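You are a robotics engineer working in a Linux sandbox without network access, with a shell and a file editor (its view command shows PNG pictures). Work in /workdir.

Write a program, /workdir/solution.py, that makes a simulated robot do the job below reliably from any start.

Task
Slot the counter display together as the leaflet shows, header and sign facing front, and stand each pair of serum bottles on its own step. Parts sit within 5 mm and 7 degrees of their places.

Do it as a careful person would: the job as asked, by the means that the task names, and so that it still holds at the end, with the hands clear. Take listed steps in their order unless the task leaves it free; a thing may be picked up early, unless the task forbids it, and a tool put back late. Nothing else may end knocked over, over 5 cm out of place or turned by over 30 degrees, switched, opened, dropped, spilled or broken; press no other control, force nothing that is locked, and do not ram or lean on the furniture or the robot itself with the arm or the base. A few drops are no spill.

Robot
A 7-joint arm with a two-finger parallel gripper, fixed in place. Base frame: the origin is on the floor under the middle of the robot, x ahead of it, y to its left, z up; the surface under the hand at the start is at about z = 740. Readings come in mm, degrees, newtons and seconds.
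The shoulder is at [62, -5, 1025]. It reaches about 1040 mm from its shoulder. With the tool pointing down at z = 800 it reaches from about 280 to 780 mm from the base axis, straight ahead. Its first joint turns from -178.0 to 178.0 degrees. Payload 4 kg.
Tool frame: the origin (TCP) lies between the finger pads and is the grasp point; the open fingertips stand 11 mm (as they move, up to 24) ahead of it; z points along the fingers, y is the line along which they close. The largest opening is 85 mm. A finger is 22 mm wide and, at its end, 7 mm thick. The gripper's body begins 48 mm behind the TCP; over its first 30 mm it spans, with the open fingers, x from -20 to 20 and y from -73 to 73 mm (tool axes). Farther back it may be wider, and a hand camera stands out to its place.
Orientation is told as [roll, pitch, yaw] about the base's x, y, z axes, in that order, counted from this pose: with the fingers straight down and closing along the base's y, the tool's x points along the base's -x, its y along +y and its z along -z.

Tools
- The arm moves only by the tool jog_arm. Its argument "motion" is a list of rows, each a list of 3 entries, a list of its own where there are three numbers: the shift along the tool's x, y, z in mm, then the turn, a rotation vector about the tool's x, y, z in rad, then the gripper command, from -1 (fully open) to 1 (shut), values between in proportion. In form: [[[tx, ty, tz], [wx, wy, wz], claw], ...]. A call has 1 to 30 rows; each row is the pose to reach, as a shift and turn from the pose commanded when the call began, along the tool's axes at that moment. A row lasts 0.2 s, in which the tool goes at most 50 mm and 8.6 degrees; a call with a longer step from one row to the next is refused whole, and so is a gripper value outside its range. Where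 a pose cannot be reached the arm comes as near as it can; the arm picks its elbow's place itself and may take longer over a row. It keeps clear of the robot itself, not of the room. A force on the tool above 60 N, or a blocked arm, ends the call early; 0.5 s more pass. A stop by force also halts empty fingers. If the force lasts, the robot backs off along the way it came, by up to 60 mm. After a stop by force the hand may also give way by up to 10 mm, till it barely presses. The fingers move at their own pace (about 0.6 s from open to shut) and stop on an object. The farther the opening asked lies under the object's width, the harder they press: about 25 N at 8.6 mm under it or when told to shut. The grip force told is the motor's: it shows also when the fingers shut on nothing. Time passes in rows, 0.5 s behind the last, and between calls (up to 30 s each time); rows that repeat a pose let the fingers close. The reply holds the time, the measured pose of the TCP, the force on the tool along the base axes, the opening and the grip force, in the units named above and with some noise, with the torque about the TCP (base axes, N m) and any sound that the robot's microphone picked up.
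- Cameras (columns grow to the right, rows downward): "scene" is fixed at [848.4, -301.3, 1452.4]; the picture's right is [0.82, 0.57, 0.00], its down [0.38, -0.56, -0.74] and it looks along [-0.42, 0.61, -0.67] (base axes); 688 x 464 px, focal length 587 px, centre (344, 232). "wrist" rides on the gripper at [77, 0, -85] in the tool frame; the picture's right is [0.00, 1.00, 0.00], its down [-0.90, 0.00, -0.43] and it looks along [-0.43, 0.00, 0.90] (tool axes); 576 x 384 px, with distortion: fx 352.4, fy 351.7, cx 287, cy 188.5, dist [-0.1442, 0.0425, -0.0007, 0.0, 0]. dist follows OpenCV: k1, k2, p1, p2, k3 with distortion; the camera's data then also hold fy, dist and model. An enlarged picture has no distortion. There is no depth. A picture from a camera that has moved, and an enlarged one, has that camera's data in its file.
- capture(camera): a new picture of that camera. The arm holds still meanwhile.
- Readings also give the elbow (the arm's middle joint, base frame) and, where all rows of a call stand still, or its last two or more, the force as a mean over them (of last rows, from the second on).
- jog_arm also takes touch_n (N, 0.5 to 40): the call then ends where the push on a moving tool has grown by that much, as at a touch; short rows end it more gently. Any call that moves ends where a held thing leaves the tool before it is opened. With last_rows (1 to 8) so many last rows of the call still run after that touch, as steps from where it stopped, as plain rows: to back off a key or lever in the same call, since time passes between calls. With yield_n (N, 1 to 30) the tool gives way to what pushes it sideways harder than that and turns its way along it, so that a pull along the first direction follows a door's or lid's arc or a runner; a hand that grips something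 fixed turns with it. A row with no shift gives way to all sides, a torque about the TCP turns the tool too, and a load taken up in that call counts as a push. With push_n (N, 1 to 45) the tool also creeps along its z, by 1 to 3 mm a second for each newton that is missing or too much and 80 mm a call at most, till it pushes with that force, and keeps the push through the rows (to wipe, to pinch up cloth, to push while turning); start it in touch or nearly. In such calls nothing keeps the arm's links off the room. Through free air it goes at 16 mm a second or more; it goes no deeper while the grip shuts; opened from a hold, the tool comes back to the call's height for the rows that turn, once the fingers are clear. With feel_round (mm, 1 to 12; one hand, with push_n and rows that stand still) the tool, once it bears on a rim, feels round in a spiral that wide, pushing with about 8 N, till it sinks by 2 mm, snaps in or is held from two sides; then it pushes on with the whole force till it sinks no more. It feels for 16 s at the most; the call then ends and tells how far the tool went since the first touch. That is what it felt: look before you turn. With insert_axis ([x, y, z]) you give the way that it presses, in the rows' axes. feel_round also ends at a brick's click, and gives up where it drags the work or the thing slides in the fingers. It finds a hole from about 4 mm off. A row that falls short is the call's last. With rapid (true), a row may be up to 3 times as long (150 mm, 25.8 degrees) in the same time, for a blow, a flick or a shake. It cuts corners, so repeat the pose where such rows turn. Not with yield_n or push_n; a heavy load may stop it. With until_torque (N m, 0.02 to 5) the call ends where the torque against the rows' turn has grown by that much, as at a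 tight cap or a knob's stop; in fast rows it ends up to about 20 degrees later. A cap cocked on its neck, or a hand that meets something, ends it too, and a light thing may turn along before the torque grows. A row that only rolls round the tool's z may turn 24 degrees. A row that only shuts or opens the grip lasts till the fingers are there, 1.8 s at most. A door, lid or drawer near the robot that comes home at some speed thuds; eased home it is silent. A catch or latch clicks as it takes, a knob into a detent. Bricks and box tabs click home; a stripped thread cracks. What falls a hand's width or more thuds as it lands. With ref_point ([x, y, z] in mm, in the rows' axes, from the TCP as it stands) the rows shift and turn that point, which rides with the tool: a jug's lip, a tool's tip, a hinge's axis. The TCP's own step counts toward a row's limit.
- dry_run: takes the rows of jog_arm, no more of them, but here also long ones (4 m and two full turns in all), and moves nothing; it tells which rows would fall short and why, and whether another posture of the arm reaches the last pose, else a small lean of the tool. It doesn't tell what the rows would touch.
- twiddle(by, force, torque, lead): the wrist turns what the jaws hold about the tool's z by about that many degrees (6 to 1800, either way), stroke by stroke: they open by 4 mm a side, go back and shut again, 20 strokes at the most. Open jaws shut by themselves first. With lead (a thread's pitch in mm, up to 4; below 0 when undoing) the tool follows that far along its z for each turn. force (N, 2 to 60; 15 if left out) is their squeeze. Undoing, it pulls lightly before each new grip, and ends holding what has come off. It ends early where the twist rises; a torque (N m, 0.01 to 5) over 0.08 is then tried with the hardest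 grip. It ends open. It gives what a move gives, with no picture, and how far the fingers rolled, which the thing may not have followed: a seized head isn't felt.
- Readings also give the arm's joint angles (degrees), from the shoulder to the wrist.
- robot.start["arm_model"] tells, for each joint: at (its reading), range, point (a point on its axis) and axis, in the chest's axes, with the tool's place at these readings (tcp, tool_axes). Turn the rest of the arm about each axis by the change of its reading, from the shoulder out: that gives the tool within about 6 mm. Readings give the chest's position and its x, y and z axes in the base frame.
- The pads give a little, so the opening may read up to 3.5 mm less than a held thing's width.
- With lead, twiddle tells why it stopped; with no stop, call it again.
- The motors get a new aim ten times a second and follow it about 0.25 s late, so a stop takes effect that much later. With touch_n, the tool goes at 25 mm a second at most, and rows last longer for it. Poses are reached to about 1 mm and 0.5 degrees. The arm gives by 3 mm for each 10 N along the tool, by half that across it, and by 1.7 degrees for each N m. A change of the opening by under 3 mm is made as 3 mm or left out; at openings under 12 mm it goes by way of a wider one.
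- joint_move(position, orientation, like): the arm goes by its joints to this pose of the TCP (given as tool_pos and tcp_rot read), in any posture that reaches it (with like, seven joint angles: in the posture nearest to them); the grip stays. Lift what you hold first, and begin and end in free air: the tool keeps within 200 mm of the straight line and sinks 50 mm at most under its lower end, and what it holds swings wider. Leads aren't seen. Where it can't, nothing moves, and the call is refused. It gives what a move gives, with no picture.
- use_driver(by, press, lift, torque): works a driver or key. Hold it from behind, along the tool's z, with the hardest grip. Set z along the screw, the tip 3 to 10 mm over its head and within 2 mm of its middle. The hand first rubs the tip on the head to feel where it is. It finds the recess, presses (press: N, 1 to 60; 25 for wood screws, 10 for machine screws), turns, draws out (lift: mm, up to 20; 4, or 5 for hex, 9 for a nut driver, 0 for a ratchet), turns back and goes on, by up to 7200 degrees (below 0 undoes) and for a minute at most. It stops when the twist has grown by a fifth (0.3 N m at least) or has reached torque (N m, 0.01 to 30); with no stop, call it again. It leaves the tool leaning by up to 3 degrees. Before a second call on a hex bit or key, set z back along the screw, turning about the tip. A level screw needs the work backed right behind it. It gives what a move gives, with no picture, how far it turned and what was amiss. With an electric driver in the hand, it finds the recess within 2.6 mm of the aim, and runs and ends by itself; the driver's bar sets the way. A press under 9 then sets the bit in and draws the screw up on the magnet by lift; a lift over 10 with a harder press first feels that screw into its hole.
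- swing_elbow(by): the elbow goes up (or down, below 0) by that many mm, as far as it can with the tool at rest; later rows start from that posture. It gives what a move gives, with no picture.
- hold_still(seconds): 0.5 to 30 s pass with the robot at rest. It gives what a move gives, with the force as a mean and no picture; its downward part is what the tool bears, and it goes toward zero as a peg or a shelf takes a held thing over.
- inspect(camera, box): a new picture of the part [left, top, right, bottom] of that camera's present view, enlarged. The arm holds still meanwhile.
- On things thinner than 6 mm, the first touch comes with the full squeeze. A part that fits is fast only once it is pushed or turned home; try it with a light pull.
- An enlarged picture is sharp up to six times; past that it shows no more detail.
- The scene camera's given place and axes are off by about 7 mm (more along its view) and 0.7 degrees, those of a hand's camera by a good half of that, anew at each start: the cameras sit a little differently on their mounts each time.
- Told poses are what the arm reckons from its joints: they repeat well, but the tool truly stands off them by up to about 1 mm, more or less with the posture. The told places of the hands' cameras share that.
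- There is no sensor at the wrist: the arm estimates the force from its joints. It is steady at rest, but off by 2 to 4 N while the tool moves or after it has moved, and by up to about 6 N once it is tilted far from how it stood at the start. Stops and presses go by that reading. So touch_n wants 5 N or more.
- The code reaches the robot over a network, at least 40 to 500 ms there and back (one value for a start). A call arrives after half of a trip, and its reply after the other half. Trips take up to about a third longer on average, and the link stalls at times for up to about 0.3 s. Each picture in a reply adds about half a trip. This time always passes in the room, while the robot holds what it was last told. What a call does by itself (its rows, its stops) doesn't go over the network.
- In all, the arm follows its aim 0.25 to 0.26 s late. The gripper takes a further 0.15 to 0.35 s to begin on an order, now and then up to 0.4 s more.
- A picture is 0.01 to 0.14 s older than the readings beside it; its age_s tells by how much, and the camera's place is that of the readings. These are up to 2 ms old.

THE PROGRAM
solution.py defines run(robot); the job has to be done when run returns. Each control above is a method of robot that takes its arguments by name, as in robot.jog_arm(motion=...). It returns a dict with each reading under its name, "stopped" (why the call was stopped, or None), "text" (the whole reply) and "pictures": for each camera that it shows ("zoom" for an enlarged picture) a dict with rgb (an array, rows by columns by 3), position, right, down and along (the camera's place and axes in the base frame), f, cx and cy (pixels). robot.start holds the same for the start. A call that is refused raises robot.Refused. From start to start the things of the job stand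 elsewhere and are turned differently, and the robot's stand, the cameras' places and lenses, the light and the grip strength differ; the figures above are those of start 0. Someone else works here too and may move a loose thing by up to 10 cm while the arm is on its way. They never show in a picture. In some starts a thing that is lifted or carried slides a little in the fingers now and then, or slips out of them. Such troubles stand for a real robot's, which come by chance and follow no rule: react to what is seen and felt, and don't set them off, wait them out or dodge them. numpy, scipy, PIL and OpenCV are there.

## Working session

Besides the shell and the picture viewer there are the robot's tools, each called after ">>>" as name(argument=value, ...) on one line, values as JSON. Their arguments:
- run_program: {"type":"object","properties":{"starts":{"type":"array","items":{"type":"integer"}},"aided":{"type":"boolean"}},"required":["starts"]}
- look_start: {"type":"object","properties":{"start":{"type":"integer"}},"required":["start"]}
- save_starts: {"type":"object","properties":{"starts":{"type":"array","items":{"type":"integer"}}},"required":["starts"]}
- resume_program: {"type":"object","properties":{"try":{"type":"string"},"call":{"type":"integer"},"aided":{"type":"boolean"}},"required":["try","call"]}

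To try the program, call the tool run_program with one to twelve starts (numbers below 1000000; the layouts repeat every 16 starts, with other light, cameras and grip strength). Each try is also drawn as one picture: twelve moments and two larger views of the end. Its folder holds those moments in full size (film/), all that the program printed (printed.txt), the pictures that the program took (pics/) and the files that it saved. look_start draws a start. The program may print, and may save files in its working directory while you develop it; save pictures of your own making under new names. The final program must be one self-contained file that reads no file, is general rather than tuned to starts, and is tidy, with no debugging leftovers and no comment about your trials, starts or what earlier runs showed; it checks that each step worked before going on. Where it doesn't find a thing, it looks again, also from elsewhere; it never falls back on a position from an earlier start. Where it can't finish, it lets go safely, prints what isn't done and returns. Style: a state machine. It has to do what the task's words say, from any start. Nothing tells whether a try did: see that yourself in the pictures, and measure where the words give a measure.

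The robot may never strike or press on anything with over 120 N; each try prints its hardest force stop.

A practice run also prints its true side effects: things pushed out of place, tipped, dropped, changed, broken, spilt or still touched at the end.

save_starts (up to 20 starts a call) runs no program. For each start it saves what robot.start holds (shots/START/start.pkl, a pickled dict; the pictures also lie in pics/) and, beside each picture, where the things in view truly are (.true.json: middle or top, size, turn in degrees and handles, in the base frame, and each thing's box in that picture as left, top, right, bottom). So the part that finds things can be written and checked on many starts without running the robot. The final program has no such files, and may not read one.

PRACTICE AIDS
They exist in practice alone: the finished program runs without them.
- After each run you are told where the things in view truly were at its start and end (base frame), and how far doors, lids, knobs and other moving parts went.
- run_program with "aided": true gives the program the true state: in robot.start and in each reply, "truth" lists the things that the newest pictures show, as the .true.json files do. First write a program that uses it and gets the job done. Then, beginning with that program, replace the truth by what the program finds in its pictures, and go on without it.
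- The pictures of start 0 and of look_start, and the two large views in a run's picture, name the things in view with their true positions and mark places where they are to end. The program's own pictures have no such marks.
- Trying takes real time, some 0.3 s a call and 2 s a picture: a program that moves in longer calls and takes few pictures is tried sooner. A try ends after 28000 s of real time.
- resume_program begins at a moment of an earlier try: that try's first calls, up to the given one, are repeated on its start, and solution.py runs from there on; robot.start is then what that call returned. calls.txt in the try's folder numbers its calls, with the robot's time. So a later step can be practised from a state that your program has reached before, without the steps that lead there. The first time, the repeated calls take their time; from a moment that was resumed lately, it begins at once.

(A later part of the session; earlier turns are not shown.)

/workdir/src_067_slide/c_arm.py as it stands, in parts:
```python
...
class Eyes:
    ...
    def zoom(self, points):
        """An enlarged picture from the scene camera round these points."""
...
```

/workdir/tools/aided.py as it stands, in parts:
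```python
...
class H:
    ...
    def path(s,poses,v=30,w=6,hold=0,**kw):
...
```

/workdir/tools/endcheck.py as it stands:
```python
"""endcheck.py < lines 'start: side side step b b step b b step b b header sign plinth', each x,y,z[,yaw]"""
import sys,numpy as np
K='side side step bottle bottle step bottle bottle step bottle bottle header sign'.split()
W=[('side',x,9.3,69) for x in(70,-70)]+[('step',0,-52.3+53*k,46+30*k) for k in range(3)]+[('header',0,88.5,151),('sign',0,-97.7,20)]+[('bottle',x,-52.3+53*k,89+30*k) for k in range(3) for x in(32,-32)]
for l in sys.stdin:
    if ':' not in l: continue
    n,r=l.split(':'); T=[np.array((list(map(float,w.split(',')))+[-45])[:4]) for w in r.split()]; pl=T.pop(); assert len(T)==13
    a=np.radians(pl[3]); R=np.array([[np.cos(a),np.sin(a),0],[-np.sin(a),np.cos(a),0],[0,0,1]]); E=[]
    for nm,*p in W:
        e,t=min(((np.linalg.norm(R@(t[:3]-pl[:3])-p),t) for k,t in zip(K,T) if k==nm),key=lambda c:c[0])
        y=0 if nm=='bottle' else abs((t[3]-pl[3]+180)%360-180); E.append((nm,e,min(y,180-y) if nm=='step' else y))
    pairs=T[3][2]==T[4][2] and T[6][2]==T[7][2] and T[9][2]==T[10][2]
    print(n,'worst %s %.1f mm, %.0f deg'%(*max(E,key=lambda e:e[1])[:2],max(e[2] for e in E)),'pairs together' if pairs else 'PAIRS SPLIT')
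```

>>> run_program(starts=[3000,3001,3002,3003,3004,3005,3006,3007,3008,3009,3010,3012])

```text
start 3000: the program ran to its end; ended at 450 s after 353 calls; force stops 0; side effects: none; picture: runs/069_start3000/film.png
truly, at the start (base frame, mm): display side middle [383.0, 468.0, 824.0], turned -45.0 degrees; display side middle [341.0, 511.0, 824.0], turned -45.0 degrees; display step middle [783.0, 288.0, 763.0], turned -45.0 degrees; serum bottle middle [499.0, 239.0, 782.0], turned -20.0 degrees; serum bottle middle [376.0, 362.0, 782.0], turned -95.0 degrees; display step middle [726.0, 231.0, 763.0], turned -45.0 degrees; serum bottle middle [581.0, 157.0, 782.0], turned 30.0 degrees; serum bottle middle [458.0, 280.0, 782.0], turned -45.0 degrees; display step middle [670.0, 175.0, 763.0], turned -45.0 degrees; serum bottle middle [417.0, 321.0, 782.0], turned -70.0 degrees; serum bottle middle [540.0, 198.0, 782.0], turned 5.0 degrees; display header middle [433.0, 645.0, 800.0], turned -45.0 degrees; display sign middle [277.0, 581.0, 769.0], turned -45.0 degrees
truly, at the end (base frame, mm): display side middle [614.0, 375.0, 830.0], turned -45.0 degrees; display side middle [515.0, 473.0, 830.0], turned -45.0 degrees; display step middle [596.0, 456.0, 867.0], turned -45.0 degrees; serum bottle middle [544.0, 358.0, 850.0], turned -15.0 degrees; serum bottle middle [499.0, 403.0, 850.0], turned -97.0 degrees; display step middle [558.0, 419.0, 837.0], turned -45.0 degrees; serum bottle middle [581.0, 397.0, 880.0], turned 53.0 degrees; serum bottle middle [535.0, 441.0, 880.0], turned -30.0 degrees; display step middle [521.0, 381.0, 807.0], turned -45.0 degrees; serum bottle middle [573.0, 478.0, 910.0], turned -62.0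 degrees; serum bottle middle [618.0, 433.0, 910.0], turned 31.0 degrees; display header middle [621.0, 481.0, 912.0], turned -45.0 degrees; display sign middle [488.0, 348.0, 781.0], turned -45.0 degrees; display work board middle [528.0, 387.0, 750.0], turned -45.0 degrees; display plinth middle [558.0, 417.0, 761.0], turned -45.0 degrees
The display stands complete.

start 3001: the program ran to its end; ended at 560 s after 378 calls; force stops 0; side effects: none; picture: runs/069_start3001/film.png
truly, at the start (base frame, mm): display side middle [348.0, 503.0, 824.0], turned -45.0 degrees; display side middle [305.0, 546.0, 824.0], turned -45.0 degrees; display step middle [747.0, 323.0, 763.0], turned -45.0 degrees; serum bottle middle [464.0, 274.0, 782.0], turned -20.0 degrees; serum bottle middle [341.0, 397.0, 782.0], turned -95.0 degrees; display step middle [691.0, 267.0, 763.0], turned -45.0 degrees; serum bottle middle [546.0, 192.0, 782.0], turned 30.0 degrees; serum bottle middle [423.0, 315.0, 782.0], turned -45.0 degrees; display step middle [634.0, 210.0, 763.0], turned -45.0 degrees; serum bottle middle [397.0, 351.0, 782.0], turned -71.0 degrees; serum bottle middle [505.0, 233.0, 782.0], turned 5.0 degrees; display header middle [397.0, 680.0, 800.0], turned -45.0 degrees; display sign middle [242.0, 617.0, 769.0], turned -45.0 degrees; display work board middle [493.0, 422.0, 750.0], turned -45.0 degrees; display plinth middle [522.0, 451.0, 761.0], turned -45.0 degrees
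truly, at the end (base frame, mm): display side middle [579.0, 412.0, 830.0], turned -45.0 degrees; display side middle [480.0, 511.0, 830.0], turned -45.0 degrees; display step middle [560.0, 493.0, 867.0], turned -45.0 degrees; serum bottle middle [509.0, 396.0, 850.0], turned -12.0 degrees; serum bottle middle [464.0, 441.0, 850.0], turned -99.0 degrees; display step middle [524.0, 456.0, 837.0], turned -45.0 degrees; serum bottle middle [547.0, 432.0, 880.0], turned 56.0 degrees; serum bottle middle [501.0, 478.0, 880.0], turned -33.0 degrees; display step middle [486.0, 419.0, 807.0], turned -45.0 degrees; serum bottle middle [539.0, 516.0, 910.0], turned -123.0 degrees; serum bottle middle [583.0, 470.0, 910.0], turned 18.0 degrees; display header middle [586.0, 518.0, 912.0], turned -45.0 degrees; display sign middle [454.0, 386.0, 781.0], turned -45.0 degrees; display work board middle [493.0, 422.0, 750.0], turned -45.0 degrees; display plinth middle [523.0, 454.0, 761.0], turned -45.0 degrees
The display stands complete.

start 3002: the program ran to its end; ended at 630 s after 440 calls; force stops 0; side effects: none; picture: runs/069_start3002/film.png
truly, at the start (base frame, mm): display side middle [454.0, 468.0, 824.0], turned -45.0 degrees; display side middle [412.0, 511.0, 824.0], turned -45.0 degrees; display step middle [853.0, 288.0, 763.0], turned -45.0 degrees; serum bottle middle [570.0, 239.0, 782.0], turned -20.0 degrees; serum bottle middle [436.0, 355.0, 782.0], turned 142.0 degrees; display step middle [797.0, 231.0, 763.0], turned -45.0 degrees; serum bottle middle [652.0, 157.0, 782.0], turned 30.0 degrees; serum bottle middle [529.0, 280.0, 782.0], turned -45.0 degrees; display step middle [740.0, 175.0, 763.0], turned -45.0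 degrees; serum bottle middle [488.0, 321.0, 782.0], turned -70.0 degrees; serum bottle middle [611.0, 198.0, 782.0], turned 5.0 degrees; display header middle [503.0, 645.0, 800.0], turned -45.0 degrees; display sign middle [348.0, 581.0, 769.0], turned -45.0 degrees; display work board middle [599.0, 387.0, 750.0], turned -45.0 degrees; display plinth middle [628.0, 416.0, 761.0], turned -45.0 degrees
truly, at the end (base frame, mm): display side middle [683.0, 370.0, 830.0], turned -45.0 degrees; display side middle [584.0, 469.0, 830.0], turned -45.0 degrees; display step middle [665.0, 452.0, 867.0], turned -45.0 degrees; serum bottle middle [614.0, 354.0, 850.0], turned -19.0 degrees; serum bottle middle [567.0, 398.0, 850.0], turned 145.0 degrees; display step middle [628.0, 414.0, 837.0], turned -45.0 degrees; serum bottle middle [650.0, 391.0, 880.0], turned 47.0 degrees; serum bottle middle [604.0, 437.0, 880.0], turned -35.0 degrees; display step middle [590.0, 376.0, 807.0], turned -45.0 degrees; serum bottle middle [643.0, 473.0, 910.0], turned -67.0 degrees; serum bottle middle [688.0, 429.0, 910.0], turned -8.0 degrees; display header middle [690.0, 476.0, 912.0], turned -45.0 degrees; display sign middle [558.0, 343.0, 781.0], turned -45.0 degrees; display plinth middle [627.0, 412.0, 761.0], turned -45.0 degrees; display work board middle [598.0, 386.0, 750.0], turned -45.0 degrees
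The display stands complete.

start 3003: the program ran to its end; ended at 600 s after 418 calls; force stops 0; side effects: none; picture: runs/069_start3003/film.png
truly, at the start (base frame, mm): display side middle [313.0, 468.0, 824.0], turned -45.0 degrees; display side middle [270.0, 511.0, 824.0], turned -45.0 degrees; display step middle [712.0, 288.0, 763.0], turned -45.0 degrees; serum bottle middle [429.0, 239.0, 782.0], turned -20.0 degrees; serum bottle middle [280.0, 369.0, 782.0], turned 105.0 degrees; display step middle [655.0, 231.0, 763.0], turned -45.0 degrees; serum bottle middle [511.0, 157.0, 782.0], turned 30.0 degrees; serum bottle middle [385.0, 287.0, 782.0], turned 91.0 degrees; display step middle [599.0, 175.0, 763.0], turned -45.0 degrees; serum bottle middle [346.0, 321.0, 782.0], turned -70.0 degrees; serum bottle middle [470.0, 198.0, 782.0], turned 5.0 degrees; display header middle [362.0, 645.0, 800.0], turned -45.0 degrees; display sign middle [206.0, 581.0, 769.0], turned -45.0 degrees; display plinth middle [486.0, 416.0, 761.0], turned -45.0 degrees; display work board middle [458.0, 387.0, 750.0], turned -45.0 degrees
truly, at the end (base frame, mm): display side middle [545.0, 372.0, 830.0], turned -45.0 degrees; display side middle [445.0, 471.0, 830.0], turned -45.0 degrees; display step middle [527.0, 453.0, 867.0], turned -45.0 degrees; serum bottle middle [475.0, 355.0, 850.0], turned -1.0 degrees; serum bottle middle [429.0, 400.0, 850.0], turned 94.0 degrees; display step middle [490.0, 415.0, 837.0], turned -45.0 degrees; serum bottle middle [512.0, 393.0, 880.0], turned 55.0 degrees; serum bottle middle [466.0, 438.0, 880.0], turned 91.0 degrees; display step middle [452.0, 378.0, 807.0], turned -45.0 degrees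; serum bottle middle [504.0, 476.0, 910.0], turned -36.0 degrees; serum bottle middle [549.0, 431.0, 910.0], turned 23.0 degrees; display header middle [551.0, 478.0, 912.0], turned -45.0 degrees; display sign middle [420.0, 345.0, 781.0], turned -45.0 degrees; display work board middle [458.0, 387.0, 750.0], turned -45.0 degrees; display plinth middle [488.0, 415.0, 761.0], turned -45.0 degrees
The display stands complete.

start 3004: the program ran to its end; ended at 565 s after 367 calls; force stops 0; side effects: none; picture: runs/069_start3004/film.png
truly, at the start (base frame, mm): display side middle [419.0, 433.0, 824.0], turned -45.0 degrees; display side middle [376.0, 475.0, 824.0], turned -45.0 degrees; display step middle [818.0, 252.0, 763.0], turned -45.0 degrees; serum bottle middle [549.0, 211.0, 782.0], turned 156.0 degrees; serum bottle middle [419.0, 337.0, 782.0], turned -121.0 degrees; display step middle [762.0, 196.0, 763.0], turned -45.0 degrees; serum bottle middle [640.0, 124.0, 782.0], turned -106.0 degrees; serum bottle middle [494.0, 245.0, 782.0], turned -45.0 degrees; display step middle [705.0, 139.0, 763.0], turned -45.0 degrees; serum bottle middle [453.0, 286.0, 782.0], turned -70.0 degrees; serum bottle middle [576.0, 163.0, 782.0], turned 5.0 degrees; display header middle [468.0, 610.0, 800.0], turned -45.0 degrees; display sign middle [313.0, 546.0, 769.0], turned -45.0 degrees; display work board middle [564.0, 351.0, 750.0], turned -45.0 degrees; display plinth middle [593.0, 380.0, 761.0], turned -45.0 degrees
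truly, at the end (base frame, mm): display side middle [649.0, 339.0, 830.0], turned -45.0 degrees; display side middle [550.0, 438.0, 830.0], turned -45.0 degrees; display step middle [631.0, 420.0, 867.0], turned -45.0 degrees; serum bottle middle [578.0, 324.0, 850.0], turned 167.0 degrees; serum bottle middle [532.0, 369.0, 850.0], turned -125.0 degrees; display step middle [593.0, 383.0, 837.0], turned -45.0 degrees; serum bottle middle [615.0, 360.0, 880.0], turned -81.0 degrees; serum bottle middle [570.0, 406.0, 880.0], turned -36.0 degrees; display step middle [556.0, 346.0, 807.0], turned -45.0 degrees; serum bottle middle [608.0, 443.0, 910.0], turned -66.0 degrees; serum bottle middle [653.0, 397.0, 910.0], turned 15.0 degrees; display header middle [656.0, 446.0, 912.0], turned -45.0 degrees; display sign middle [523.0, 313.0, 781.0], turned -45.0 degrees; display work board middle [564.0, 352.0, 750.0], turned -45.0 degrees; display plinth middle [593.0, 382.0, 761.0], turned -45.0 degrees
The display stands complete.

start 3005: the program ran to its end; ended at 668 s after 391 calls; force stops 0; side effects: none; picture: runs/069_start3005/film.png
truly, at the start (base frame, mm): display side middle [206.0, 503.0, 824.0], turned -45.0 degrees; display side middle [164.0, 546.0, 824.0], turned -45.0 degrees; display step middle [606.0, 323.0, 763.0], turned -45.0 degrees; serum bottle middle [341.0, 281.0, 782.0], turned 108.0 degrees; serum bottle middle [199.0, 397.0, 782.0], turned -95.0 degrees; display step middle [549.0, 267.0, 763.0], turned -45.0 degrees; serum bottle middle [404.0, 192.0, 782.0], turned 30.0 degrees; serum bottle middle [282.0, 330.0, 782.0], turned -7.0 degrees; display step middle [493.0, 210.0, 763.0], turned -45.0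 degrees; serum bottle middle [248.0, 375.0, 782.0], turned 91.0 degrees; serum bottle middle [363.0, 233.0, 782.0], turned 5.0 degrees; display header middle [256.0, 680.0, 800.0], turned -45.0 degrees; display sign middle [100.0, 617.0, 769.0], turned -45.0 degrees; display work board middle [351.0, 422.0, 750.0], turned -45.0 degrees; display plinth middle [380.0, 451.0, 761.0], turned -45.0 degrees
truly, at the end (base frame, mm): display side middle [438.0, 411.0, 830.0], turned -45.0 degrees; display side middle [339.0, 510.0, 830.0], turned -45.0 degrees; display step middle [420.0, 492.0, 867.0], turned 135.0 degrees; serum bottle middle [322.0, 440.0, 850.0], turned 114.0 degrees; serum bottle middle [367.0, 394.0, 850.0], turned -127.0 degrees; display step middle [383.0, 454.0, 837.0], turned 135.0 degrees; serum bottle middle [360.0, 478.0, 880.0], turned 63.0 degrees; serum bottle middle [406.0, 432.0, 880.0], turned -11.0 degrees; display step middle [345.0, 418.0, 807.0], turned 135.0 degrees; serum bottle middle [443.0, 470.0, 910.0], turned 73.0 degrees; serum bottle middle [396.0, 515.0, 910.0], turned 14.0 degrees; display header middle [445.0, 516.0, 912.0], turned -45.0 degrees; display sign middle [312.0, 384.0, 781.0], turned -45.0 degrees; display work board middle [351.0, 422.0, 750.0], turned -45.0 degrees; display plinth middle [381.0, 453.0, 761.0], turned -45.0 degrees
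The display stands complete.

start 3006: the program ran to its end; ended at 532 s after 356 calls; force stops 0; side effects: none; picture: runs/069_start3006/film.png
truly, at the start (base frame, mm): display side middle [277.0, 574.0, 824.0], turned -45.0 degrees; display side middle [235.0, 617.0, 824.0], turned -45.0 degrees; display step middle [677.0, 394.0, 763.0], turned -45.0 degrees; serum bottle middle [393.0, 345.0, 782.0], turned -20.0 degrees; serum bottle middle [257.0, 493.0, 782.0], turned 98.0 degrees; display step middle [620.0, 337.0, 763.0], turned -45.0 degrees; serum bottle middle [475.0, 263.0, 782.0], turned 30.0 degrees; serum bottle middle [352.0, 386.0, 782.0], turned -45.0 degrees; display step middle [564.0, 281.0, 763.0], turned -45.0 degrees; serum bottle middle [311.0, 427.0, 782.0], turned -70.0 degrees; serum bottle middle [438.0, 291.0, 782.0], turned 114.0 degrees; display header middle [327.0, 751.0, 800.0], turned -45.0 degrees; display sign middle [171.0, 687.0, 769.0], turned -45.0 degrees
truly, at the end (base frame, mm): display side middle [508.0, 480.0, 830.0], turned -45.0 degrees; display side middle [409.0, 580.0, 830.0], turned -45.0 degrees; display step middle [490.0, 561.0, 867.0], turned 135.0 degrees; serum bottle middle [391.0, 510.0, 850.0], turned -3.0 degrees; serum bottle middle [438.0, 465.0, 850.0], turned 81.0 degrees; display step middle [453.0, 524.0, 837.0], turned 135.0 degrees; serum bottle middle [475.0, 502.0, 880.0], turned 38.0 degrees; serum bottle middle [430.0, 548.0, 880.0], turned -42.0 degrees; display step middle [415.0, 487.0, 807.0], turned 135.0 degrees; serum bottle middle [513.0, 538.0, 910.0], turned -77.0 degrees; serum bottle middle [468.0, 584.0, 910.0], turned 174.0 degrees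; display header middle [516.0, 586.0, 912.0], turned -45.0 degrees; display sign middle [382.0, 454.0, 781.0], turned -45.0 degrees; display work board middle [422.0, 493.0, 750.0], turned -45.0 degrees; display plinth middle [452.0, 523.0, 761.0], turned -45.0 degrees
The display stands complete.

start 3007: the program ran to its end; ended at 517 s after 353 calls; force stops 0; side effects: none; picture: runs/069_start3007/film.png
truly, at the start (base frame, mm): display side middle [383.0, 397.0, 824.0], turned -45.0 degrees; display side middle [341.0, 440.0, 824.0], turned -45.0 degrees; display step middle [783.0, 217.0, 763.0], turned -45.0 degrees; serum bottle middle [502.0, 184.0, 782.0], turned -126.0 degrees; serum bottle middle [376.0, 291.0, 782.0], turned -95.0 degrees; display step middle [726.0, 161.0, 763.0], turned -45.0 degrees; serum bottle middle [598.0, 97.0, 782.0], turned -76.0 degrees; serum bottle middle [458.0, 209.0, 782.0], turned -45.0 degrees; display step middle [670.0, 104.0, 763.0], turned -45.0 degrees; serum bottle middle [417.0, 250.0, 782.0], turned -70.0 degrees; serum bottle middle [540.0, 127.0, 782.0], turned 5.0 degrees; display header middle [433.0, 574.0, 800.0], turned -45.0 degrees; display sign middle [277.0, 511.0, 769.0], turned -45.0 degrees; display work board middle [528.0, 316.0, 750.0], turned -45.0 degrees; display plinth middle [557.0, 345.0, 761.0], turned -45.0 degrees
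truly, at the end (base frame, mm): display side middle [617.0, 302.0, 830.0], turned -45.0 degrees; display side middle [519.0, 401.0, 830.0], turned -45.0 degrees; display step middle [599.0, 384.0, 867.0], turned -45.0 degrees; serum bottle middle [547.0, 285.0, 850.0], turned -116.0 degrees; serum bottle middle [502.0, 330.0, 850.0], turned -103.0 degrees; display step middle [562.0, 346.0, 837.0], turned -45.0 degrees; serum bottle middle [585.0, 323.0, 880.0], turned -57.0 degrees; serum bottle middle [540.0, 369.0, 880.0], turned -20.0 degrees; display step middle [525.0, 308.0, 807.0], turned -45.0 degrees; serum bottle middle [577.0, 407.0, 910.0], turned -56.0 degrees; serum bottle middle [621.0, 361.0, 910.0], turned 37.0 degrees; display header middle [625.0, 407.0, 912.0], turned -45.0 degrees; display sign middle [492.0, 276.0, 781.0], turned -45.0 degrees; display work board middle [529.0, 317.0, 750.0], turned -45.0 degrees; display plinth middle [561.0, 345.0, 761.0], turned -45.0 degrees
The display stands complete.

start 3008: the program ran to its end; ended at 516 s after 353 calls; force stops 0; side effects: none; picture: runs/069_start3008/film.png
truly, at the start (base frame, mm): display side middle [313.0, 397.0, 824.0], turned -45.0 degrees; display side middle [270.0, 440.0, 824.0], turned -45.0 degrees; display step middle [712.0, 217.0, 763.0], turned -45.0 degrees; serum bottle middle [429.0, 168.0, 782.0], turned -20.0 degrees; serum bottle middle [313.0, 301.0, 782.0], turned -23.0 degrees; display step middle [655.0, 161.0, 763.0], turned -45.0 degrees; serum bottle middle [511.0, 86.0, 782.0], turned 30.0 degrees; serum bottle middle [400.0, 219.0, 782.0], turned -45.0 degrees; display step middle [599.0, 104.0, 763.0], turned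 -45.0 degrees; serum bottle middle [346.0, 250.0, 782.0], turned -70.0 degrees; serum bottle middle [470.0, 127.0, 782.0], turned 5.0 degrees; display header middle [362.0, 574.0, 800.0], turned -45.0 degrees; display sign middle [206.0, 511.0, 769.0], turned -45.0 degrees; display work board middle [457.0, 316.0, 750.0], turned -45.0 degrees; display plinth middle [486.0, 345.0, 761.0], turned -45.0 degrees
truly, at the end (base frame, mm): display side middle [543.0, 305.0, 830.0], turned -45.0 degrees; display side middle [444.0, 404.0, 830.0], turned -46.0 degrees; display step middle [525.0, 386.0, 867.0], turned -45.0 degrees; serum bottle middle [473.0, 289.0, 850.0], turned -16.0 degrees; serum bottle middle [427.0, 335.0, 850.0], turned -26.0 degrees; display step middle [488.0, 349.0, 837.0], turned -45.0 degrees; serum bottle middle [510.0, 325.0, 880.0], turned 47.0 degrees; serum bottle middle [465.0, 372.0, 880.0], turned -32.0 degrees; display step middle [450.0, 312.0, 807.0], turned -45.0 degrees; serum bottle middle [503.0, 409.0, 910.0], turned -71.0 degrees; serum bottle middle [548.0, 363.0, 910.0], turned 29.0 degrees; display header middle [550.0, 410.0, 912.0], turned -45.0 degrees; display sign middle [418.0, 278.0, 781.0], turned -45.0 degrees; display work board middle [457.0, 316.0, 750.0], turned -45.0 degrees; display plinth middle [487.0, 347.0, 761.0], turned -45.0 degrees
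The display stands complete.

start 3009: the program ran to its end; ended at 495 s after 350 calls; force stops 0; side effects: none; picture: runs/069_start3009/film.png
truly, at the start (base frame, mm): display side middle [383.0, 397.0, 824.0], turned -45.0 degrees; display side middle [341.0, 440.0, 824.0], turned -45.0 degrees; display step middle [783.0, 217.0, 763.0], turned -45.0 degrees; serum bottle middle [499.0, 185.0, 782.0], turned -29.0 degrees; serum bottle middle [367.0, 291.0, 782.0], turned 71.0 degrees; display step middle [726.0, 161.0, 763.0], turned -45.0 degrees; serum bottle middle [581.0, 86.0, 782.0], turned 30.0 degrees; serum bottle middle [458.0, 209.0, 782.0], turned -45.0 degrees; display step middle [670.0, 104.0, 763.0], turned -45.0 degrees; serum bottle middle [417.0, 250.0, 782.0], turned -70.0 degrees; serum bottle middle [540.0, 127.0, 782.0], turned 5.0 degrees; display header middle [433.0, 574.0, 800.0], turned -45.0 degrees; display sign middle [277.0, 511.0, 769.0], turned -45.0 degrees
truly, at the end (base frame, mm): display side middle [616.0, 301.0, 830.0], turned -45.0 degrees; display side middle [517.0, 400.0, 830.0], turned -45.0 degrees; display step middle [598.0, 383.0, 867.0], turned -45.0 degrees; serum bottle middle [545.0, 284.0, 850.0], turned -30.0 degrees; serum bottle middle [500.0, 330.0, 850.0], turned 60.0 degrees; display step middle [561.0, 345.0, 837.0], turned -45.0 degrees; serum bottle middle [583.0, 322.0, 880.0], turned 52.0 degrees; serum bottle middle [538.0, 367.0, 880.0], turned -18.0 degrees; display step middle [523.0, 307.0, 807.0], turned -45.0 degrees; serum bottle middle [575.0, 405.0, 910.0], turned -54.0 degrees; serum bottle middle [620.0, 361.0, 910.0], turned 37.0 degrees;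 display header middle [623.0, 407.0, 912.0], turned -45.0 degrees; display sign middle [489.0, 274.0, 781.0], turned -45.0 degrees; display work board middle [528.0, 316.0, 750.0], turned -45.0 degrees; display plinth middle [559.0, 344.0, 761.0], turned -45.0 degrees
The display stands complete.

start 3010: the program ran to its end; ended at 506 s after 361 calls; force stops 0; side effects: none; picture: runs/069_start3010/film.png
truly, at the start (base frame, mm): display side middle [313.0, 397.0, 824.0], turned -45.0 degrees; display side middle [270.0, 440.0, 824.0], turned -45.0 degrees; display step middle [712.0, 217.0, 763.0], turned -45.0 degrees; serum bottle middle [429.0, 168.0, 782.0], turned -20.0 degrees; serum bottle middle [293.0, 315.0, 782.0], turned 21.0 degrees; display step middle [655.0, 161.0, 763.0], turned -45.0 degrees; serum bottle middle [511.0, 86.0, 782.0], turned 30.0 degrees; serum bottle middle [387.0, 209.0, 782.0], turned -45.0 degrees; display step middle [599.0, 104.0, 763.0], turned -45.0 degrees; serum bottle middle [346.0, 250.0, 782.0], turned -70.0 degrees; serum bottle middle [485.0, 136.0, 782.0], turned -149.0 degrees; display header middle [362.0, 574.0, 800.0], turned -45.0 degrees; display sign middle [206.0, 511.0, 769.0], turned -45.0 degrees
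truly, at the end (base frame, mm): display side middle [545.0, 302.0, 830.0], turned -45.0 degrees; display side middle [445.0, 401.0, 830.0], turned -45.0 degrees; display step middle [527.0, 383.0, 867.0], turned -45.0 degrees; serum bottle middle [475.0, 284.0, 850.0], turned -18.0 degrees; serum bottle middle [430.0, 329.0, 850.0], turned 19.0 degrees; display step middle [488.0, 345.0, 837.0], turned -45.0 degrees; serum bottle middle [512.0, 323.0, 880.0], turned 44.0 degrees; serum bottle middle [465.0, 368.0, 880.0], turned -32.0 degrees; display step middle [452.0, 307.0, 807.0], turned -44.0 degrees; serum bottle middle [505.0, 406.0, 910.0], turned -60.0 degrees; serum bottle middle [550.0, 361.0, 910.0], turned -120.0 degrees; display header middle [551.0, 408.0, 912.0], turned -45.0 degrees; display sign middle [419.0, 275.0, 781.0], turned -44.0 degrees; display plinth middle [488.0, 345.0, 761.0], turned -45.0 degrees; display work board middle [458.0, 316.0, 750.0], turned -45.0 degrees
The display stands complete.

start 3012: the program ran to its end; ended at 468 s after 351 calls; force stops 0; side effects: none; picture: runs/069_start3012/film.png
truly, at the start (base frame, mm): display side middle [383.0, 468.0, 824.0], turned -45.0 degrees; display side middle [341.0, 511.0, 824.0], turned -45.0 degrees; display step middle [783.0, 288.0, 763.0], turned -45.0 degrees; serum bottle middle [503.0, 256.0, 782.0], turned -175.0 degrees; serum bottle middle [376.0, 362.0, 782.0], turned -95.0 degrees; display step middle [726.0, 231.0, 763.0], turned -45.0 degrees; serum bottle middle [581.0, 157.0, 782.0], turned 30.0 degrees; serum bottle middle [458.0, 280.0, 782.0], turned -45.0 degrees; display step middle [670.0, 175.0, 763.0], turned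 -45.0 degrees; serum bottle middle [417.0, 321.0, 782.0], turned -70.0 degrees; serum bottle middle [540.0, 198.0, 782.0], turned 5.0 degrees; display header middle [433.0, 645.0, 800.0], turned -45.0 degrees; display sign middle [277.0, 581.0, 769.0], turned -45.0 degrees; display work board middle [528.0, 387.0, 750.0], turned -45.0 degrees; display plinth middle [557.0, 416.0, 761.0], turned -45.0 degrees
truly, at the end (base frame, mm): display side middle [614.0, 374.0, 830.0], turned -45.0 degrees; display side middle [515.0, 474.0, 830.0], turned -45.0 degrees; display step middle [596.0, 456.0, 867.0], turned -45.0 degrees; serum bottle middle [543.0, 358.0, 850.0], turned -175.0 degrees; serum bottle middle [498.0, 404.0, 850.0], turned -101.0 degrees; display step middle [559.0, 418.0, 837.0], turned -45.0 degrees; serum bottle middle [581.0, 396.0, 880.0], turned 56.0 degrees; serum bottle middle [537.0, 442.0, 880.0], turned -29.0 degrees; display step middle [521.0, 381.0, 807.0], turned -45.0 degrees; serum bottle middle [573.0, 478.0, 910.0], turned -71.0 degrees; serum bottle middle [619.0, 433.0, 910.0], turned 21.0 degrees; display header middle [621.0, 480.0, 912.0], turned -45.0 degrees; display sign middle [488.0, 348.0, 781.0], turned -45.0 degrees; display work board middle [528.0, 386.0, 750.0], turned -45.0 degrees; display plinth middle [557.0, 417.0, 761.0], turned -45.0 degrees
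The display stands complete.
```

```bash
cd /workdir && export PYTHONPATH=tools:$PYTHONPATH && python tools/lg.py 069 12 | grep -v "END ?" | cut -c1-170; python tools/endcheck.py <<'E'
3000: 614,375,830 515,473,830 596,456,867 544,358,850 499,403,850 558,419,837 581,397,880 535,441,880 521,381,807 573,478,910 618,433,910 621,481,912 488,348,781 558,417,761
3001: 579,412,830 480,511,830 560,493,867 509,396,850 464,441,850 524,456,837 547,432,880 501,478,880 486,419,807 539,516,910 583,470,910 586,518,912 454,386,781 523,454,761
3002: 683,370,830 584,469,830 665,452,867 614,354,850 567,398,850 628,414,837 650,391,880 604,437,880 590,376,807 643,473,910 688,429,910 690,476,912 558,343,781 627,412,761
3003: 545,372,830 445,471,830 527,453,867 475,355,850 429,400,850 490,415,837 512,393,880 466,438,880 452,378,807 504,476,910 549,431,910 551,478,912 420,345,781 488,415,761
3004: 649,339,830 550,438,830 631,420,867 578,324,850 532,369,850 593,383,837 615,360,880 570,406,880 556,346,807 608,443,910 653,397,910 656,446,912 523,313,781 593,382,761
3005: 438,411,830 339,510,830 420,492,867,135 322,440,850 367,394,850 383,454,837,135 360,478,880 406,432,880 345,418,807,135 443,470,910 396,515,910 445,516,912 312,384,781 381,453,761
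3006: 508,480,830 409,580,830 490,561,867,135 391,510,850 438,465,850 453,524,837,135 475,502,880 430,548,880 415,487,807,135 513,538,910 468,584,910 516,586,912 382,454,781 452,523,761
3007: 617,302,830 519,401,830 599,384,867 547,285,850 502,330,850 562,346,837 585,323,880 540,369,880 525,308,807 577,407,910 621,361,910 625,407,912 492,276,781 561,345,761
3008: 543,305,830 444,404,830,-46 525,386,867 473,289,850 427,335,850 488,349,837 510,325,880 465,372,880 450,312,807 503,409,910 548,363,910 550,410,912 418,278,781 487,347,761
3009: 616,301,830 517,400,830 598,383,867 545,284,850 500,330,850 561,345,837 583,322,880 538,367,880 523,307,807 575,405,910 620,361,910 623,407,912 489,274,781 559,344,761
3010: 545,302,830 445,401,830 527,383,867 475,284,850 430,329,850 488,345,837 512,323,880 465,368,880 452,307,807,-44 505,406,910 550,361,910 551,408,912 419,275,781,-44 488,345,761
3012: 614,374,830 515,474,830 596,456,867 543,358,850 498,404,850 559,418,837 581,396,880 537,442,880 521,381,807 573,478,910 619,433,910 621,480,912 488,348,781 557,417,761
E
```

```text
== 069_start3000 layout 8 450s The display stands complete.
== 069_start3001 layout 9 559s The display stands complete.
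   left side    68 121s verify>choose misfit(5.6 -0.3 0.8) 4.9 fit 1214/0.93
   front step   109 176s aim>insert slip(0.6 0.2 6.9 -0.3 0.5 -0.0) fit 823/0.99 | base fit 1492/0.96
== 069_start3002 layout 10 629s The display stands complete.
   right side   34 68s aim>insert slip(-3.1 0.3 7.5 0.4 4.9 0.3) fit 1148/0.96 | base fit 1006/0.98
   top step     120 187s choose>approach top step cost 13.4 to '' lean 0.0 0.0 tilt 25 25 w36s at(249.7 -90.6 15.4)t0
   top step     163 254s aim>insert slip(0.6 -0.3 5.8 -0.4 0.0 0.0) fit 670/0.96 | base fit 2023/0.97
   header       174 268s choose>approach header cost 10.5 to '' lean 8.25 0.0 tilt 10 10 w6 at(-160.0 -85.4 52.5)t0
   header       186 289s lift>EXC 
   header       187 293s recover>carry 
   header       192 311s insert>aim stops [10.5, 11.0] left 33.9 F(-0.5 -1.3 0.6) probes 7
   header       201 321s insert>aim stops [11.5, 12.0] left 34.6 F(-0.4 0.1 -0.5) probes 6
   header       210 330s insert>aim stops [11.0, 10.7] left 35.4 F(1.2 -1.1 -1.9) probes 5
   header       217 330s aim>insert slip(2.6 0.3 7.6 0.4 0.4 -0.2) fit 812/0.91 | base fit 796/0.80
   header       226 343s verify>choose misfit(-2.1 -1.5 -8.0) 3.5 fit 927/0.56
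   header       228 349s approach>choose  fit 1009/0.98
== 069_start3003 layout 11 599s The display stands complete.
   left side       ! 59 stopped in row 8: the held thing left the tool; the commanded pose is  ['heard: thud'] F [-0.6, -0.4, -0.2] w 0.0
   left side    58 96s carry>EXC 
   left side    59 99s recover>search 
   left side    61 142s search>choose missing [] side(-254.5 -77.0 12.5)t96 cpu39
   left side    80 142s choose>approach left side cost 7.5 to '' lean 1.25 0.0 tilt 21 75 w25s at(-160.0 -85.4 76.0)t0
   left side    98 201s aim>insert slip(-2.9 1.5 -1.8 0.6 3.6 -0.1) fit 1829/0.96 | base fit 611/0.99
   front step   150 269s aim>insert slip(0.3 -0.3 6.5 0.0 0.1 0.0) fit 694/0.97 | base fit 1979/0.98
== 069_start3004 layout 12 564s The display stands complete.
   middle step  95 160s approach>search  fit 1088/0.04
   middle step  99 173s search>choose missing [] step(209.2 -80.2 15.3)t0 cpu23
   middle step  122 220s aim>insert slip(0.5 -1.0 2.3 0.0 -3.8 0.1) fit 867/0.93 | base fit 1402/0.98
   left yellow  248 407s aim>insert slip(-0.1 -0.4 3.9 0.0 1.0 0.0) fit 527/0.89 | base fit 2747/0.88
== 069_start3005 layout 13 666s The display stands complete.
   right side      ! 34 stopped in row 5: the held thing left the tool; the commanded pose is  [] F [-0.9, -1.0, 0.7] w 0.0
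   right side   33 75s carry>EXC 
   right side   34 78s recover>search 
   right side   36 93s search>choose missing [] side(-159.9 -57.7 75.3)t0 cpu12
   front step   112 231s insert>aim stops [3.4, 3.2] left 74.1 F(-0.4 0.8 -0.6) probes 7
== 069_start3006 layout 14 531s The display stands complete.
== 069_start3007 layout 15 516s The display stands complete.
== 069_start3008 layout 0 515s The display stands complete.
== 069_start3009 layout 1 494s The display stands complete.
== 069_start3010 layout 2 505s The display stands complete.
   sign         335 481s insert>aim stops [9.6, 9.3] left 36.4 F(-1.5 0.3 -0.1) probes 7
== 069_start3012 layout 4 468s The display stands complete.
3000 worst bottle 2.1 mm, 0 deg pairs together
3001 worst step 2.0 mm, 0 deg pairs together
3002 worst bottle 2.1 mm, 0 deg pairs together
3003 worst step 1.6 mm, 0 deg pairs together
3004 worst bottle 1.9 mm, 0 deg pairs together
3005 worst step 2.2 mm, 0 deg pairs together
3006 worst bottle 1.9 mm, 0 deg pairs together
3007 worst bottle 1.5 mm, 0 deg pairs together
3008 worst bottle 2.4 mm, 1 deg pairs together
3009 worst bottle 1.7 mm, 0 deg pairs together
3010 worst bottle 2.3 mm, 1 deg pairs together
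3012 worst bottle 2.8 mm, 0 deg pairs together
```

```bash
cd /workdir && cat > tools/ends.py <<'E'
import sys,glob,os
from PIL import Image,ImageDraw
ds=sorted(glob.glob(f'/workdir/runs/{sys.argv[1]}_*'),key=lambda d:int(d.split('start')[1]))
W,H=344,232; M=Image.new('RGB',(W*4,H*((len(ds)+3)//4)))
for k,d in enumerate(ds):
    f=max(glob.glob(d+'/pics/*zoom.png'),key=lambda f:int(os.path.basename(f).split('_')[0]))
    im=Image.open(f).convert('RGB').resize((W,H),Image.LANCZOS); ImageDraw.Draw(im).text((4,4),d.split('start')[1],fill='yellow'); M.paste(im,(W*(k%4),H*(k//4)))
M.save('/workdir/view/ends.png')
E
python tools/ends.py 069
```

```text
(no output)
```

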